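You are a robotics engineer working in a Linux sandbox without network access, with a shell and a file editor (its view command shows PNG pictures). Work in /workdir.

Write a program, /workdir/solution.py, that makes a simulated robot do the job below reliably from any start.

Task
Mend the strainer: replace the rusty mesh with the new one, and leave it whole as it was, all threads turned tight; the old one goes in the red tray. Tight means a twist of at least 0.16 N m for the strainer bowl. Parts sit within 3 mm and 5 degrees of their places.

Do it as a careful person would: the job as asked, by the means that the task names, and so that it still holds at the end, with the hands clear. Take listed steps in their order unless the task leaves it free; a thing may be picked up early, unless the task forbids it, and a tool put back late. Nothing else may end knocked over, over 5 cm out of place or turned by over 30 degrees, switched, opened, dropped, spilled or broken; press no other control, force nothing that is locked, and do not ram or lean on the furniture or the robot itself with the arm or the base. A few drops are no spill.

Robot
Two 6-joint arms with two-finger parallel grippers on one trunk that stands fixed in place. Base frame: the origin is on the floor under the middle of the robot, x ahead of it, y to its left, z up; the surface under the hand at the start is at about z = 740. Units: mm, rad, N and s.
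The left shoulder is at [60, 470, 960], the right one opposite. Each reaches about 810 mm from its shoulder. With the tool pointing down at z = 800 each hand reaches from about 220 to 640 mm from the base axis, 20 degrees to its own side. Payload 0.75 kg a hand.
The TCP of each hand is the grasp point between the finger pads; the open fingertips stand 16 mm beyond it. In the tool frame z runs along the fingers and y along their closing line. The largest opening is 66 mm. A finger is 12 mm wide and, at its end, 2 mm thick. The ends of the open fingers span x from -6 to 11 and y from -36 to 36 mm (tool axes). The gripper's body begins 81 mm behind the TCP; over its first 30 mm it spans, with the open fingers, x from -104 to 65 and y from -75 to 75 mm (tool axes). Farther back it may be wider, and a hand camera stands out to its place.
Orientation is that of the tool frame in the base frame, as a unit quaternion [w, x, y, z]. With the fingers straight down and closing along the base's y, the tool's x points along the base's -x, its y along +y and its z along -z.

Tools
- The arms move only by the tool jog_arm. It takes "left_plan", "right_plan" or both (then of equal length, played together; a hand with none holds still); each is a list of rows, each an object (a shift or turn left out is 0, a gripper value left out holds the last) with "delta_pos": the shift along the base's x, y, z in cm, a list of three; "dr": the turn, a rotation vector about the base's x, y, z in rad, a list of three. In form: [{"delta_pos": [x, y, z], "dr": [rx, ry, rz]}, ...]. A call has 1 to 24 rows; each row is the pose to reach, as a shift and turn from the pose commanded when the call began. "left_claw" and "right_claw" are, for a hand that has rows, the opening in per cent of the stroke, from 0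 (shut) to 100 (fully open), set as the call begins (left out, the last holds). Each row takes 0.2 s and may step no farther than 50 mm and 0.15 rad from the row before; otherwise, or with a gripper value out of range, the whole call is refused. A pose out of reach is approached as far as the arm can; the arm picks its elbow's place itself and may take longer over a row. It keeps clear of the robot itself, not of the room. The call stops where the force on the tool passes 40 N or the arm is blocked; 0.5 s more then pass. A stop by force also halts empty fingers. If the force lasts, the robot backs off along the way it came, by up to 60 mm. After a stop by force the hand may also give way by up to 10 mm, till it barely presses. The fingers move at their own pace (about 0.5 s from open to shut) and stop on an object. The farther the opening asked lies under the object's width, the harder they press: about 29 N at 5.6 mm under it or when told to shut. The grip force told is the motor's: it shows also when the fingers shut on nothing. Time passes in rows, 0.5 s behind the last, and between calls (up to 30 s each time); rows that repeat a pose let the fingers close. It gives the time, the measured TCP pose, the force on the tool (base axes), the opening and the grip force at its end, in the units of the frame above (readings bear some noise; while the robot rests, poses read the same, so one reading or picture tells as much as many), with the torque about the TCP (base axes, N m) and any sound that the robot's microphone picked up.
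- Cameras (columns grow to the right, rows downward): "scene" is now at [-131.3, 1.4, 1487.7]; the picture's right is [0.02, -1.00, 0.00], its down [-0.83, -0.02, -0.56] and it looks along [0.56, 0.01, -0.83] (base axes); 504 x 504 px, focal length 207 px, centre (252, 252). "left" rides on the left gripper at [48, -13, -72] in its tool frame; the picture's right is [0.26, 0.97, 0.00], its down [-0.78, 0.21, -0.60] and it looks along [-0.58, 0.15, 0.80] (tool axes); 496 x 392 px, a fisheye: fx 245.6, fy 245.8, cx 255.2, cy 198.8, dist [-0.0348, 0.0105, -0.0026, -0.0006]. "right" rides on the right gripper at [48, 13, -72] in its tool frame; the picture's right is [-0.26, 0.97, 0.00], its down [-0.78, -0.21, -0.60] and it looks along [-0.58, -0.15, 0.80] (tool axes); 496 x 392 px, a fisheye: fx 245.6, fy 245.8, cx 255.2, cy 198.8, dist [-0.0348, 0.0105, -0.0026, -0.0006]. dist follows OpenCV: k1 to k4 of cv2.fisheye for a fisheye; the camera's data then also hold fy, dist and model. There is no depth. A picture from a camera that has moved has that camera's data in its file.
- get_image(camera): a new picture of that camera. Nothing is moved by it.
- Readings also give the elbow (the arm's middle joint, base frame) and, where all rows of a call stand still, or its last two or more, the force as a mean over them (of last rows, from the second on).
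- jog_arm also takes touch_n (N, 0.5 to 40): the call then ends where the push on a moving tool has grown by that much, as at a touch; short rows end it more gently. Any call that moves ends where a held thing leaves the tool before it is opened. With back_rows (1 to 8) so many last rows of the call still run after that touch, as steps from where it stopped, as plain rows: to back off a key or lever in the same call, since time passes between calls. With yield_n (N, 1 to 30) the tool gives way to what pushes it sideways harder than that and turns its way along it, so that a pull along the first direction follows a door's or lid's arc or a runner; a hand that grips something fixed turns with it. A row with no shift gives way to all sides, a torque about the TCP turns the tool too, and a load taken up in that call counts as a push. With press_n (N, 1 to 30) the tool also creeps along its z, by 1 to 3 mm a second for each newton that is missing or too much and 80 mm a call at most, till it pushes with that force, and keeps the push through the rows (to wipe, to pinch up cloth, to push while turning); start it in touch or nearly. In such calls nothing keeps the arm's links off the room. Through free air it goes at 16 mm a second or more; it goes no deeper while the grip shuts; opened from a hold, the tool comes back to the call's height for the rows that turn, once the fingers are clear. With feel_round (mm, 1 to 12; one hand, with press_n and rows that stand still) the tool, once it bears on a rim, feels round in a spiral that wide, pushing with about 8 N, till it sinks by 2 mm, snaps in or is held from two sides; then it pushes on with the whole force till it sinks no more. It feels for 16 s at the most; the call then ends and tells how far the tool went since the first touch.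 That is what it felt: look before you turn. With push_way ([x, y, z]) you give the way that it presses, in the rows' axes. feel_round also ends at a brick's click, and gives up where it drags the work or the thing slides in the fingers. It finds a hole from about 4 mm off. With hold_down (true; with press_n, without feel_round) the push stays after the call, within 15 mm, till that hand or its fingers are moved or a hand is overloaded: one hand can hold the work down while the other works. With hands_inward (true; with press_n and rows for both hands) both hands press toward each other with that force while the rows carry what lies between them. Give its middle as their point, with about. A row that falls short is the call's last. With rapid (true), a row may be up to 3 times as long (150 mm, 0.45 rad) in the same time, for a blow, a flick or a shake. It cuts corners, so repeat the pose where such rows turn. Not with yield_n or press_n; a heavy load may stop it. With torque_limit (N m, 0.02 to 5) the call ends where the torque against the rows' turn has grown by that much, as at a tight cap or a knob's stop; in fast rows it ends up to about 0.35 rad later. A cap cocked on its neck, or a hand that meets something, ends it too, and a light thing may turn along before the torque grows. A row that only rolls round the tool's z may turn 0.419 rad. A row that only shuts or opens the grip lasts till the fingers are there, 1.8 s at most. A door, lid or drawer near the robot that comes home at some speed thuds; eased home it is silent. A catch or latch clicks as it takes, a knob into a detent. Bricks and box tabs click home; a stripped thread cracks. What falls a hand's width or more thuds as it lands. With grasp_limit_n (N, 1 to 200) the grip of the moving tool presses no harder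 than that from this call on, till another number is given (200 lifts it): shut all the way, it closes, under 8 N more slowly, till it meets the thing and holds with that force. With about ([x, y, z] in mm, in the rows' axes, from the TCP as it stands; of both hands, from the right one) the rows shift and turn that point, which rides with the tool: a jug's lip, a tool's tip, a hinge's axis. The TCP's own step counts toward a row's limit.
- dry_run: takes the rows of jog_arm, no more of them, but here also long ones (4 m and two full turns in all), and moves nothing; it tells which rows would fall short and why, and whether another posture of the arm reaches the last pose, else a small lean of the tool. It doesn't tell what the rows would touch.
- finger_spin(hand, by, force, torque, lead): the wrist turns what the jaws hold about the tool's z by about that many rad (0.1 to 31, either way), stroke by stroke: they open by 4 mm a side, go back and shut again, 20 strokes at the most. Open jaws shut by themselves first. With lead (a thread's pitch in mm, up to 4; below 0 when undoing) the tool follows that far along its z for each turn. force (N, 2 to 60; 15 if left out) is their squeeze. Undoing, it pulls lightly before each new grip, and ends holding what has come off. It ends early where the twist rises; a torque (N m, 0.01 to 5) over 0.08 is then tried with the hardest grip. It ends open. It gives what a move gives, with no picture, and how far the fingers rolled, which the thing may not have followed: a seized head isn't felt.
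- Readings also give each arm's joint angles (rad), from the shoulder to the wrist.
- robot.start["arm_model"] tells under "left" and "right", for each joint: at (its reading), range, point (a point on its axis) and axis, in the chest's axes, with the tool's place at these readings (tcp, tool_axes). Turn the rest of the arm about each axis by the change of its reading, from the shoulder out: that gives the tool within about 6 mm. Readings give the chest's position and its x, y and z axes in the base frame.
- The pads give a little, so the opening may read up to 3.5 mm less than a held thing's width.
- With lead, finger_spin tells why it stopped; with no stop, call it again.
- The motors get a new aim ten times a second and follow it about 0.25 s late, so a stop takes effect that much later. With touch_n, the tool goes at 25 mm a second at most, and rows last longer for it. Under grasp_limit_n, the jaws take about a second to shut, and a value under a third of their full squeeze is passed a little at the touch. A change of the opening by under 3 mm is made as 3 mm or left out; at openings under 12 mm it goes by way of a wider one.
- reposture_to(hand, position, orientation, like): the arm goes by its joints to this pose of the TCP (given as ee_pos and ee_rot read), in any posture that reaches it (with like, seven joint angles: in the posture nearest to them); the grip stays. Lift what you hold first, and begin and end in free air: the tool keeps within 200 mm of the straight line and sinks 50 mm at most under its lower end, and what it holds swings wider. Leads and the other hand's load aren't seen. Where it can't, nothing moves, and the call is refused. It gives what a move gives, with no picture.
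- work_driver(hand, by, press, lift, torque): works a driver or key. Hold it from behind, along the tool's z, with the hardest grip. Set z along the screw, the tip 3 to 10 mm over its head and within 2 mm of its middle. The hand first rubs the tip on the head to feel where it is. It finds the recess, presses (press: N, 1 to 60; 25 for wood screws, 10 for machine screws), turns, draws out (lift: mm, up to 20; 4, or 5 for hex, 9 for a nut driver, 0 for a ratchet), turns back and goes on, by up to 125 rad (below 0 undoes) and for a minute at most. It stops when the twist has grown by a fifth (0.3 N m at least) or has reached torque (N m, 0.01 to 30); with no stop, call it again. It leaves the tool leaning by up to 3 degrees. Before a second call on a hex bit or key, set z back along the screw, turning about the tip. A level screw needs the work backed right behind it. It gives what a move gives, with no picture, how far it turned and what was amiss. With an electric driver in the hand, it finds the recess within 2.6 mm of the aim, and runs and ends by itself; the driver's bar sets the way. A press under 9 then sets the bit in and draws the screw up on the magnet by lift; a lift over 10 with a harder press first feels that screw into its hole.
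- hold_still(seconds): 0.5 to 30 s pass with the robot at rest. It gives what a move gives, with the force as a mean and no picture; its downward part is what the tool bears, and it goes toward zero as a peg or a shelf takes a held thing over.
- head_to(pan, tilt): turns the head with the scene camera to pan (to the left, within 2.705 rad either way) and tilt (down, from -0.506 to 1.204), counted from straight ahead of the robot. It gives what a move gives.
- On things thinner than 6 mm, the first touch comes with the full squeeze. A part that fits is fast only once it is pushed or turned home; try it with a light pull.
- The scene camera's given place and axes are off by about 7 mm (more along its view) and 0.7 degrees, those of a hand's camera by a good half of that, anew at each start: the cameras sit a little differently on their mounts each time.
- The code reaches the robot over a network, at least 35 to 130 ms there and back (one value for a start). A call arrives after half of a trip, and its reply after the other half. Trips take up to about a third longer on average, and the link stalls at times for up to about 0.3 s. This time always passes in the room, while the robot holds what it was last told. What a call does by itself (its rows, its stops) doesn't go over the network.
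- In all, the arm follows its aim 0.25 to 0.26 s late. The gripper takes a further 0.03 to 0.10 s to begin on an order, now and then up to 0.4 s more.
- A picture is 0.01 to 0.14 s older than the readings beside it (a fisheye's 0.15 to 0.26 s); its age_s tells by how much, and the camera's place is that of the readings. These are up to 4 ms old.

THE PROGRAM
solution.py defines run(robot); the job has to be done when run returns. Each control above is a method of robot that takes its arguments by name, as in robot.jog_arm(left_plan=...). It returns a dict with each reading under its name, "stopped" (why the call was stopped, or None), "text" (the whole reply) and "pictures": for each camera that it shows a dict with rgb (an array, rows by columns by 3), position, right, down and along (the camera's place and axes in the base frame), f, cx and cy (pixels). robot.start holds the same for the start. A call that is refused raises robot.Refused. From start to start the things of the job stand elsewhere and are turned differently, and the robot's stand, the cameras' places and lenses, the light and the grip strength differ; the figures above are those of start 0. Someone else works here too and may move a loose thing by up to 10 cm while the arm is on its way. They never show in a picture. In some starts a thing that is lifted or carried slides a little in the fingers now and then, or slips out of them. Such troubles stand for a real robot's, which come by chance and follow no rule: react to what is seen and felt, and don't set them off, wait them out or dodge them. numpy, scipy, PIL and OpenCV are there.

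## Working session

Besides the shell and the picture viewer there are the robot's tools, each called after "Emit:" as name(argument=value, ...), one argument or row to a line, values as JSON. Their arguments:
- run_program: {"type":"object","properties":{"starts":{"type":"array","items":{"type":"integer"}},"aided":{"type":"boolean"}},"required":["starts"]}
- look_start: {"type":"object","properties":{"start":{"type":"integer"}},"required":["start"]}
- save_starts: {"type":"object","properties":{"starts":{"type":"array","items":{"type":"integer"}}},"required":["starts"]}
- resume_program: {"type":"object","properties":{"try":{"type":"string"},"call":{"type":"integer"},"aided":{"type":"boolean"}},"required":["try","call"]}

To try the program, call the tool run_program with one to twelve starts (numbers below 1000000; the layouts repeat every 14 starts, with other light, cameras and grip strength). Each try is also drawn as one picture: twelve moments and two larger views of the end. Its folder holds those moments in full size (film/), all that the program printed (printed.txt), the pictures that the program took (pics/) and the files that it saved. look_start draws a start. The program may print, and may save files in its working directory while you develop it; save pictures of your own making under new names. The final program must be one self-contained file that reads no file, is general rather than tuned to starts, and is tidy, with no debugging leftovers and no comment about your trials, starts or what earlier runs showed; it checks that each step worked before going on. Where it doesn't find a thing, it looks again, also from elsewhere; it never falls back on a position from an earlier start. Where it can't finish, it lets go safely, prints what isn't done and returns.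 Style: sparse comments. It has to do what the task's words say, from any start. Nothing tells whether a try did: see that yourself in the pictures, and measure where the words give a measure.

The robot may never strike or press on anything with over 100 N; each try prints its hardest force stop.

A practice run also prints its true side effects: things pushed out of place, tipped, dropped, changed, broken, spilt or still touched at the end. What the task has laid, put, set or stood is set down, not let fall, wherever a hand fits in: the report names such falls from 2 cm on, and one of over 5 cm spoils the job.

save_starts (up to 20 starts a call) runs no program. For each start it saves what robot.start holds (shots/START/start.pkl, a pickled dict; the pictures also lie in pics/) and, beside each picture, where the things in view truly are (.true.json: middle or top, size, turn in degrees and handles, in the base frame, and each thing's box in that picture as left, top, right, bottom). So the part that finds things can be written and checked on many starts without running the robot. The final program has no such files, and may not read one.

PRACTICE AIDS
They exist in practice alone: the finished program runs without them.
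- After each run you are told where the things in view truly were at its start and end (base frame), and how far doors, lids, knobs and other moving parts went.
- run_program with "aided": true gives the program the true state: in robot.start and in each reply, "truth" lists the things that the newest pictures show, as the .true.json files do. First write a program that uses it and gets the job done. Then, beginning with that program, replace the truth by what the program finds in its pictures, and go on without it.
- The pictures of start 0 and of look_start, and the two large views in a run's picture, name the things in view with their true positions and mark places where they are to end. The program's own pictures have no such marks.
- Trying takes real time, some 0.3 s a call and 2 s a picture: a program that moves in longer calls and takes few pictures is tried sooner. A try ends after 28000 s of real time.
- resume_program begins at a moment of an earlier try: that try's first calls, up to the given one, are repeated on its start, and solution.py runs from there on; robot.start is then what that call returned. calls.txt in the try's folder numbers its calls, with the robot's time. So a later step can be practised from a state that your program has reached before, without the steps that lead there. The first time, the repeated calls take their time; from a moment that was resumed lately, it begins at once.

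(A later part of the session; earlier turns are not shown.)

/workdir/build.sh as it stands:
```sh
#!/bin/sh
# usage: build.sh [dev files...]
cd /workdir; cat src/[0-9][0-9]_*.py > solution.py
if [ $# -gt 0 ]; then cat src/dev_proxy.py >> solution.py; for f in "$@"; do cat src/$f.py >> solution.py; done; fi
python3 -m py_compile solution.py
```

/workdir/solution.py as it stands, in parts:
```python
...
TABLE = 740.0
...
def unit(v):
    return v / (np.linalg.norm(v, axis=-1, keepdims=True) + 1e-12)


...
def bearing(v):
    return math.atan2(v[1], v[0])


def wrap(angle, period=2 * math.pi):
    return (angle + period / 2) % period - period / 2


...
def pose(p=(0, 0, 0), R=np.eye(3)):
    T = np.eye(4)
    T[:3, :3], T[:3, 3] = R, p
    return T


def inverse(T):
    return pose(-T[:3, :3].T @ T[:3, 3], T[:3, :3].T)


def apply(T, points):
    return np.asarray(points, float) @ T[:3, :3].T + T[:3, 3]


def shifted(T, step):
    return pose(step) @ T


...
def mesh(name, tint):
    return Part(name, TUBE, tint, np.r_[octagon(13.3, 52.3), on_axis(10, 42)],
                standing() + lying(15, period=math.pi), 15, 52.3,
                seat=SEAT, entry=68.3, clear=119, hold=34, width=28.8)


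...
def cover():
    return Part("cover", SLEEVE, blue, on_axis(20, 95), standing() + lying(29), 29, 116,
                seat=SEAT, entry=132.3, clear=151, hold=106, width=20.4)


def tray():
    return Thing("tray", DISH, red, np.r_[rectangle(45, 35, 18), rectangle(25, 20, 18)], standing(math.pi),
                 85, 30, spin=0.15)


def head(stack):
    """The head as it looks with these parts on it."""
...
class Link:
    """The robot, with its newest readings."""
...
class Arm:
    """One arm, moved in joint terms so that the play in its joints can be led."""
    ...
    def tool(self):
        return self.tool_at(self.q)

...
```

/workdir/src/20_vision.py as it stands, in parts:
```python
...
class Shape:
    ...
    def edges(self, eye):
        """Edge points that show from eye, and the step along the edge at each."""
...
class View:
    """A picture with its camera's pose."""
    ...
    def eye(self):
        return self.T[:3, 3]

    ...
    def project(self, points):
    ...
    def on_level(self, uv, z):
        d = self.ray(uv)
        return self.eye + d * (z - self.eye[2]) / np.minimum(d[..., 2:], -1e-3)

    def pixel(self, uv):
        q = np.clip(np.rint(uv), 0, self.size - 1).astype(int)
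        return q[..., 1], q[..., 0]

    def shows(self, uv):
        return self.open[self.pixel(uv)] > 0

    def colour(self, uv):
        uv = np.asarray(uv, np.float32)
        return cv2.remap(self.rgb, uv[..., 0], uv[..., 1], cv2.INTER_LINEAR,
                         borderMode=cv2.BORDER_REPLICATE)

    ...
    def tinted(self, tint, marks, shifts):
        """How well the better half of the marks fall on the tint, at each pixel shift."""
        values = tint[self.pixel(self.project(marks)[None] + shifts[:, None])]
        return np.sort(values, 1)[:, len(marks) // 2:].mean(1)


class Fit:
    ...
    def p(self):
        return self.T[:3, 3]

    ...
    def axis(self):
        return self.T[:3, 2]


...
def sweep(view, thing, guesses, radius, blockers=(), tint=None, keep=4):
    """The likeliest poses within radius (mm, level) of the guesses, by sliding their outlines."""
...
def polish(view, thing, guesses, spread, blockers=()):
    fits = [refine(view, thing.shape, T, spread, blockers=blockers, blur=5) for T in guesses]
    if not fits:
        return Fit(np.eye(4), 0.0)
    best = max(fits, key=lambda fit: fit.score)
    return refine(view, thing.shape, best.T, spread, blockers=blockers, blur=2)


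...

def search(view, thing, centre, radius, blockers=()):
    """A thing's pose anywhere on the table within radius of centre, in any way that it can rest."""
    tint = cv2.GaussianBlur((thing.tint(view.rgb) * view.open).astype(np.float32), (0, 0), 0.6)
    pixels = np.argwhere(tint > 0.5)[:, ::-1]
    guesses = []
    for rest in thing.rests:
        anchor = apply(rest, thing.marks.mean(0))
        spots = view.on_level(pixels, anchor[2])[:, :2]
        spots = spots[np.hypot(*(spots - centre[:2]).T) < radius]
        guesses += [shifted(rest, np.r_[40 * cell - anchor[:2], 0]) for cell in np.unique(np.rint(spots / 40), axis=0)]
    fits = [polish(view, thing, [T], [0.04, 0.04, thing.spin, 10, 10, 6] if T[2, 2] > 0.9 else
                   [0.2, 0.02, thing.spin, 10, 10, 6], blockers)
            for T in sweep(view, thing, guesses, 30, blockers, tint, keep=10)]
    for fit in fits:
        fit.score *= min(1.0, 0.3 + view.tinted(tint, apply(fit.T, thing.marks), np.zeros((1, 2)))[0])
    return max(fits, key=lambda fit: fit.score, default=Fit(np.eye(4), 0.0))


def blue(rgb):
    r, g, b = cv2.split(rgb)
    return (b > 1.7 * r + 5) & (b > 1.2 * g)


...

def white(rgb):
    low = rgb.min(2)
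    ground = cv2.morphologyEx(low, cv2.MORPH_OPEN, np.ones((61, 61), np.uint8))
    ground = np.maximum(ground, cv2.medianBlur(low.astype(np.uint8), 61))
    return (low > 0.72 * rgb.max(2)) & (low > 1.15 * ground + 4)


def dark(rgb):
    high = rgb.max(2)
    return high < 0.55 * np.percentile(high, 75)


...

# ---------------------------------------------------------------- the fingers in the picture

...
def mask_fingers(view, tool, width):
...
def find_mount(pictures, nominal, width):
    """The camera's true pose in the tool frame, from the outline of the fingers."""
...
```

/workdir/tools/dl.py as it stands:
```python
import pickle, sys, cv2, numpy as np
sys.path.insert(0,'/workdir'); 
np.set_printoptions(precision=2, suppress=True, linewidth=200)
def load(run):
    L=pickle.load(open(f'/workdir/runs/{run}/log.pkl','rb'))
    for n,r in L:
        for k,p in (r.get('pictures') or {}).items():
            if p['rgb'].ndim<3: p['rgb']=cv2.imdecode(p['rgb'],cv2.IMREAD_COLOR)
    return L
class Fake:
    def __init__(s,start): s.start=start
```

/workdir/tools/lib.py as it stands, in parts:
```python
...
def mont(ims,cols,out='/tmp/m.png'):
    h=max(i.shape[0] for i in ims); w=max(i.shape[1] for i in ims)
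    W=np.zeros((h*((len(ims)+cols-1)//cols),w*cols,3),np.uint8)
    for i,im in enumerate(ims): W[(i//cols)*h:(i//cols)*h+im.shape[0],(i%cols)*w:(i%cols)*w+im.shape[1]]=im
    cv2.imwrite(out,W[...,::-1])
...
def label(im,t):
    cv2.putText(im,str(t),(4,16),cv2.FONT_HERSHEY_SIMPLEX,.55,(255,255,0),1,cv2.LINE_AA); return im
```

View /tmp/m.png

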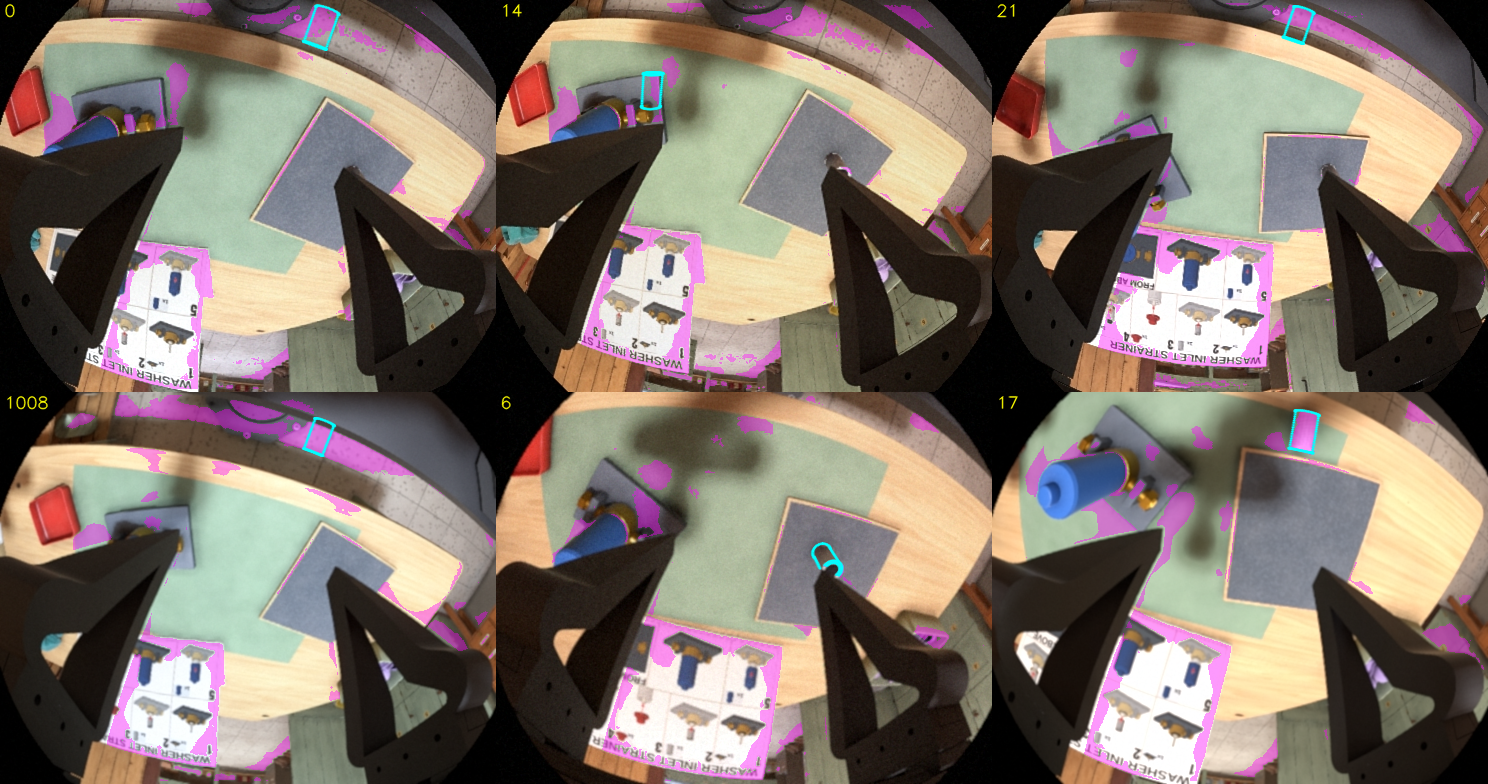

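```bash
cd /workdir && python3 - <<'E'
s=open('src/20_vision.py').read()
a=s.index('def search('); b=s.index('def blue(')
s=s[:a]+'''def search(view, thing, allowed, blockers=()):
    """A thing's pose at any allowed place on the table, in any way that it can rest."""
    tint = cv2.GaussianBlur((thing.tint(view.rgb) * view.open).astype(np.float32), (0, 0), 0.6)
    pixels = np.argwhere(tint > 0.5)[:, ::-1]
    guesses = []
    for rest in thing.rests:
        anchor = apply(rest, thing.marks.mean(0))
        cells = np.unique(np.rint(view.on_level(pixels, anchor[2])[:, :2] / 40), axis=0) * 40
        guesses += [shifted(rest, np.r_[cell - anchor[:2], 0]) for cell in cells[allowed(cells)]]
    fits = [polish(view, thing, [T], [0.04, 0.04, thing.spin, 10, 10, 6] if T[2, 2] > 0.9 else
                   [0.2, 0.02, thing.spin, 10, 10, 6], blockers)
            for T in sweep(view, thing, guesses, 30, blockers, tint, keep=10)]
    for fit in fits:
        fit.score *= likeness(view, thing, fit.T, tint)
    return max(fits, key=lambda fit: fit.score, default=Fit(np.eye(4), 0.0))


def likeness(view, thing, T, tint):
    """From 0 to 1: the thing is well in view at T, has its tint, and stands out by it."""
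    uv = view.project(apply(T, thing.shape.edges(apply(inverse(T), view.eye))[0]))
    hull = cv2.convexHull(uv.astype(np.float32))[:, 0]
    around = hull + 5 * unit(hull - hull.mean(0))
    inside = view.tinted(tint, apply(T, thing.marks), np.zeros((1, 2)))[0]
    outside = 0 if thing.tint is anything else tint[view.pixel(around)].mean()
    return min(1, 0.3 + inside) * min(1, 1.15 - outside) * min(1, 0.25 + view.shows(uv).mean())


'''+s[b:]
a=s.index('def white('); b=s.index('def dark(')
s=s[:a]+'''def white(rgb):
    r, g, b = cv2.split(rgb)
    low = rgb.min(2)
    ground = cv2.medianBlur(low.astype(np.uint8), 81)
    return (low > 0.72 * rgb.max(2)) & (2 * g < 1.1 * (r + b)) & (low > 1.12 * ground + 4)


'''+s[b:]
s=s.replace('''# ---------------------------------------------------------------- the fingers''','''class Ground:
    """A map of where the table is bare, from an overview and two things that stand on it."""

    CELL = 10.0
    CORNER = np.array([100.0, -700.0])

    def __init__(self, view, things):
        self.points = np.concatenate([self.CORNER + self.CELL * np.indices((75, 140)).transpose(1, 2, 0),
                                      np.full((75, 140, 1), TABLE)], 2)
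        shade = np.log(view.colour(view.project(self.points)) + 8)
        hue = shade[..., [0, 2]] - shade[..., 1:2]
        samples = []
        for thing in things:
            distance = np.linalg.norm(self.points - thing.T[:3, 3], axis=2) - thing.radius
            samples.append(np.median(hue[(distance > 15) & (distance < 90)], 0))
        beyond = self.points[..., 0] > min(thing.T[0, 3] for thing in things)
        samples.append(np.median(hue[beyond & (np.linalg.norm(hue - samples[0], axis=2) > 0.2)
                                     & (np.abs(hue[..., 1] - samples[0][1]) < 0.25)], 0))
        samples = np.concatenate([np.linspace(samples[0], other, 8) for other in samples[1:]])
        samples = np.concatenate([samples + k * np.array([0.07, -0.09]) for k in range(3)])
        bare = np.linalg.norm(hue[:, :, None] - samples, axis=3).min(2) < 0.12
        bare = cv2.medianBlur(bare.astype(np.uint8), 3)
        _, labels, stats, _ = cv2.connectedComponentsWithStats(cv2.morphologyEx(bare, cv2.MORPH_OPEN, np.ones((3, 3))))
        self.bare = (labels == 1 + stats[1:, 4].argmax()).astype(np.uint8)
        self.top = cv2.fillConvexPoly(self.bare.copy(), cv2.convexHull(cv2.findNonZero(self.bare)), 1)
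        self.room = self.CELL * cv2.distanceTransform(np.pad(self.bare, 1), cv2.DIST_L2, 5)[1:-1, 1:-1]

    def holds(self, places):
        cells = np.rint((places[:, :2] - self.CORNER) / self.CELL).astype(int)
        inside = np.all((cells >= 0) & (cells < self.top.shape), axis=1)
        return inside & (self.top[tuple(np.clip(cells, 0, np.array(self.top.shape) - 1).T)] > 0)


# ---------------------------------------------------------------- the fingers''')
open('src/20_vision.py','w').write(s)
E
./build.sh && cat > tools/t4.py <<'E'
import sys; sys.path.insert(0,'/workdir/tools')
from dl import *
from lib import mont,label
import json,glob,time
from solution import *
ims=[]
for d in sorted(glob.glob('shots/*'),key=lambda s:int(s[6:])):
    st=pickle.load(open(d+'/start.pkl','rb')); T={}
    for c in ('left','right','scene'):
        for t in json.load(open(f'{d}/pics/000_{c}.true.json'))['things']: T[t['name']]=t
    v=View(st['pictures']['scene']); out=d[6:].rjust(5); things=[head([cover()]),tray()]
    for th,n in zip(things,('strainer head','red tray')):
        t0=time.time(); f=search(v,th,lambda p:np.hypot(p[:,0]-400,p[:,1])<600); th.T=f.T
        c=apply(f.T,th.height/2*Z); e=c[:2]-T[n]['centre'][:2]
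        out+=' | %s %.2f %5.0f %5.0f z%4.0f y%4.0f %.1fs'%(n[-4:],f.score,*e,f.p[2]-740,wrap(math.degrees(bearing(f.T[:3,0]))-T[n]['yaw'],180),time.time()-t0)
    g=Ground(v,things); im=v.colour(v.project(g.points)).astype(np.uint8); im[g.bare==0]//=3; im[g.top==0,2]=120
    ims.append(label(cv2.resize(np.ascontiguousarray(im[::-1,::-1]),None,fx=2,fy=2,interpolation=0),d[6:]))
    link=Link(Fake(st)); A=Arm(link,'left'); A.mount=find_mount([st['pictures']['left']],A.mount,66.)[0]
    v=View(st['pictures']['left'],A.tool@A.mount); mask_fingers(v,A.tool,66.); t0=time.time(); th=mesh('n',white)
    f=search(v,th,lambda p:g.holds(p)&(np.hypot(*(p-things[0].T[:2,3]).T)>80)); e=apply(f.T,26*Z)[:2]-T['new mesh']['centre'][:2]
    print(out,'| L %.2f %5.0f %5.0f up%.1f %.1fs'%(f.score,*e,f.axis[2],time.time()-t0),flush=True)
mont(ims,5)
E
python3 tools/t4.py
```

```text
    0 | head 0.82    -1   -10 z  -5 y  -0 0.9s | tray 0.79   -10    -6 z   0 y  -1 0.6s | L 0.60  -178  -114 up0.0 1.4s
    1 | head 0.87    15    -8 z   2 y  -0 1.2s | tray 0.79    -6    -1 z  -4 y  -1 0.7s | L 0.69     3    20 up1.0 1.8s
    2 | head 0.86    -5    -2 z   0 y   0 1.1s | tray 0.78   -11    10 z   1 y   2 0.6s | L 0.72    10   -15 up1.0 1.7s
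    3 | head 0.81     2   -18 z  -8 y  -1 0.9s | tray 0.76   -11    -1 z  -4 y   2 0.5s | L 0.85    14    18 up0.0 1.1s
    4 | head 0.86   -11     7 z  -2 y  -1 1.0s | tray 0.79   -17    11 z   2 y  -1 0.5s | L 0.74    13     0 up1.0 2.1s
    5 | head 0.80     5    -5 z  -2 y  -1 0.9s | tray 0.80    -1    -0 z   2 y  -2 0.4s | L 0.62    17     7 up1.0 1.2s
    6 | head 0.83     2    -4 z  -2 y  -2 0.9s | tray 0.75    -1     8 z  -2 y   1 0.5s | L 0.50   418  -294 up0.0 1.2s
    7 | head 0.87     3    -5 z  -4 y   0 1.1s | tray 0.81    -3    -2 z   2 y  -0 0.7s | L 0.74   -14   -15 up1.0 1.1s
    8 | head 0.80    -7     6 z  -1 y   0 1.2s | tray 0.77   -12     7 z   2 y   0 0.5s | L 0.71    22     4 up1.0 1.4s
    9 | head 0.85   -13     2 z  -8 y  -0 1.0s | tray 0.79   -20    12 z   1 y  -0 0.7s | L 0.71     5   -13 up1.0 2.4s
   10 | head 0.82    -3    -8 z  -5 y  -2 1.0s | tray 0.78   -16     1 z  -0 y   1 0.5s | L 0.65     2    -9 up1.0 1.9s
   11 | head 0.84     3     0 z  -1 y  -0 0.8s | tray 0.75     1    12 z  -0 y   2 0.6s | L 0.76   -16    -1 up1.0 1.5s
   12 | head 0.85    -5     2 z  -3 y  -0 1.0s | tray 0.78    -8     2 z  -1 y   0 0.5s | L 0.83    -8    -2 up1.0 1.5s
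   13 | head 0.87     9     6 z  -6 y   1 1.0s | tray 0.79     5     7 z   0 y   0 0.7s | L 0.74    11     6 up1.0 1.2s
   14 | head 0.79    12    -4 z  -6 y   1 1.0s | tray 0.78     6     1 z   1 y  -1 0.7s | L 0.57   -35  -302 up0.0 1.3s
   15 | head 0.79   -11    -1 z  -2 y   1 0.9s | tray 0.78   -17     4 z  -1 y   0 0.6s | L 0.66    -0    16 up1.0 1.3s
   16 | head 0.86    19     1 z  -5 y  -0 1.0s | tray 0.78    15     3 z  -2 y  -1 0.7s | L 0.76     9   -15 up1.0 1.1s
   17 | head 0.86    10     6 z  -6 y  -0 1.2s | tray 0.78     8     8 z  -1 y   1 0.6s | L 0.79    11    19 up-0.0 1.0s
   21 | head 0.85    18     9 z  -5 y   1 0.9s | tray 0.78    11    16 z   3 y  -1 0.5s | L 0.51   268   -61 up-0.0 1.5s
   31 | head 0.84    -8     0 z  -4 y  -1 1.0s | tray 0.78   -12     3 z  -0 y   1 0.5s | L 0.70    19    22 up-0.0 1.9s
   45 | head 0.84   -12    18 z -10 y   0 1.1s | tray 0.78   -21    28 z  -1 y   2 0.7s | L 0.72    19    22 up0.0 2.3s
 1003 | head 0.83    10     1 z  -2 y  -1 0.9s | tray 0.80     3    10 z   2 y  -1 0.6s | L 0.79     8   -10 up1.0 1.4s
 1004 | head 0.85    11    -9 z   0 y  -1 1.0s | tray 0.79     6    -1 z  -3 y   1 0.5s | L 0.69     1    -8 up1.0 1.8s
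 1005 | head 0.85    11    -8 z  -2 y  -2 0.9s | tray 0.78     9     4 z  -1 y   1 0.5s | L 0.73   -19    -1 up1.0 1.7s
 1006 | head 0.78    -2    -8 z -10 y  -1 0.9s | tray 0.77   -10     0 z  -1 y  -0 0.6s | L 0.73    -8    -5 up1.0 1.8s
 1007 | head 0.86     1    -4 z  -1 y   0 1.0s | tray 0.79    -1    -8 z  -1 y  -1 0.6s | L 0.67    14     7 up1.0 2.0s
 1008 | head 0.82     3    -1 z  -1 y   1 1.1s | tray 0.77    -8    14 z   1 y   1 0.9s | L 0.42  -111   -59 up-0.0 1.9s
 1009 | head 0.86    -3     0 z  -2 y   0 1.0s | tray 0.78    -8     2 z   1 y   1 0.7s | L 0.70     0    16 up1.0 1.2s
 1010 | head 0.84    -4     2 z  -5 y  -0 1.1s | tray 0.76   -10     4 z   0 y  -1 0.5s | L 0.75     9   -14 up1.0 1.9s
 1011 | head 0.83     0    -3 z  -1 y  -2 0.7s | tray 0.78    -3    -5 z  -3 y  -0 0.5s | L 0.80    15    21 up-0.0 1.0s
```

View /tmp/m.png

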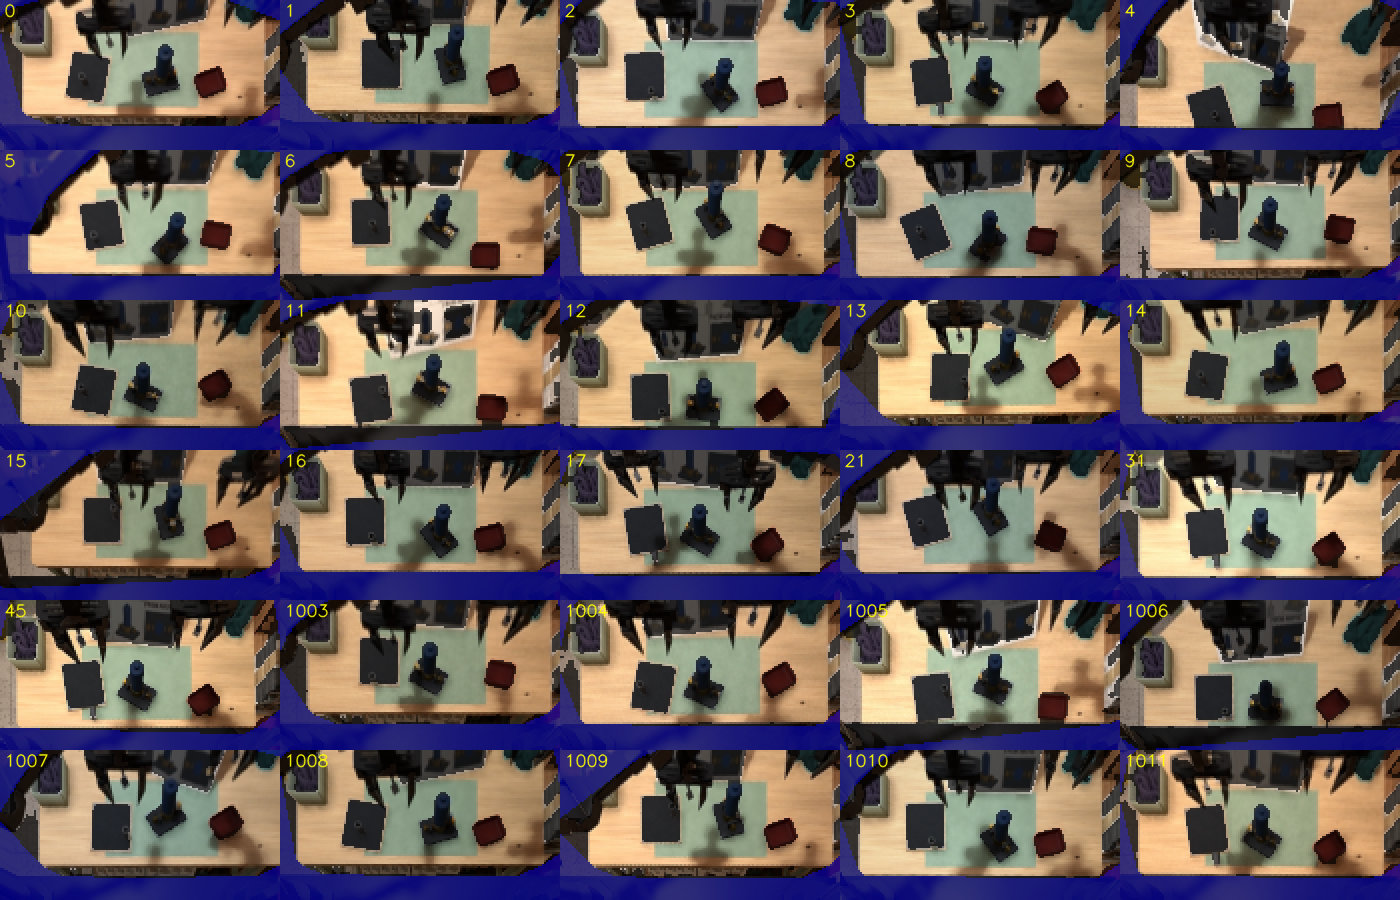

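```bash
cd /workdir && python3 - <<'E'
s=open('src/20_vision.py').read()
a=s.index('class Ground:'); b=s.index('# ---------------------------------------------------------------- the fingers')
s=s[:a]+'''class Ground:
    """A map of where the table is bare: the smooth, warm or green areas round things that stand on it."""

    CELL, SIZE = 5.0, (150, 280)
    CORNER = np.array([100.0, -700.0, TABLE])

    def __init__(self, view, things):
        self.points = self.CORNER + self.CELL * np.indices((*self.SIZE, 1))[..., 0].transpose(1, 2, 0)
        shade = np.log(view.colour(view.project(self.points)) + 15)
        slope = np.hypot(*(cv2.Sobel(shade, cv2.CV_32F, dx, 1 - dx) / 8 for dx in (1, 0))).max(2)
        gap = np.min([np.linalg.norm(self.points - thing.T[:3, 3], axis=2) - thing.radius for thing in things], 0)
        near = (gap > 10) & (gap < 110)
        blueness = shade[..., 2] - shade[..., :2].max(2)
        plain = (slope < 0.05) & (blueness < np.percentile(blueness[near], 65) + 0.09) & (gap > -20)
        plain = cv2.morphologyEx(plain.astype(np.uint8), cv2.MORPH_OPEN, np.ones((3, 3)))
        count, labels = cv2.connectedComponents(plain, connectivity=4)
        wanted = np.bincount(labels[near & (plain > 0)], minlength=count) > 150
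        self.bare = cv2.morphologyEx(wanted[labels].astype(np.uint8), cv2.MORPH_CLOSE, np.ones((7, 7)))
        self.top = cv2.fillConvexPoly(self.bare.copy(), cv2.convexHull(cv2.findNonZero(self.bare)), 1)
        self.room = self.CELL * cv2.distanceTransform(np.pad(self.bare, 1), cv2.DIST_L2, 5)[1:-1, 1:-1]

    def at(self, layer, places):
        cells = np.rint((places[:, :2] - self.CORNER[:2]) / self.CELL).astype(int)
        inside = np.all((cells >= 0) & (cells < self.SIZE), axis=1)
        return inside * layer[tuple(np.clip(cells, 0, np.array(self.SIZE) - 1).T)]


'''+s[b:]
open('src/20_vision.py','w').write(s)
E
./build.sh && cat > tools/t5.py <<'E'
import sys; sys.path.insert(0,'/workdir/tools')
from dl import *
from lib import mont,label
import json,glob,time
from solution import *
ims=[]
for d in sorted(glob.glob('shots/*'),key=lambda s:int(s[6:])):
    st=pickle.load(open(d+'/start.pkl','rb')); T={}
    for c in ('left','right','scene'):
        for t in json.load(open(f'{d}/pics/000_{c}.true.json'))['things']: T[t['name']]=t
    v=View(st['pictures']['scene']); out=d[6:].rjust(5); things=[head([cover()]),tray()]
    for th,n in zip(things,('strainer head','red tray')): th.T=pose([*T[n]['centre'][:2],740])
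    g=Ground(v,things); im=v.colour(v.project(g.points)).astype(np.uint8); im[g.bare==0]//=3; im[g.top==0,2]=120
    ims.append(label(np.ascontiguousarray(im[::-1,::-1]),d[6:]))
mont(ims,5)
E
python3 tools/t5.py
```

```text
(no output)
```

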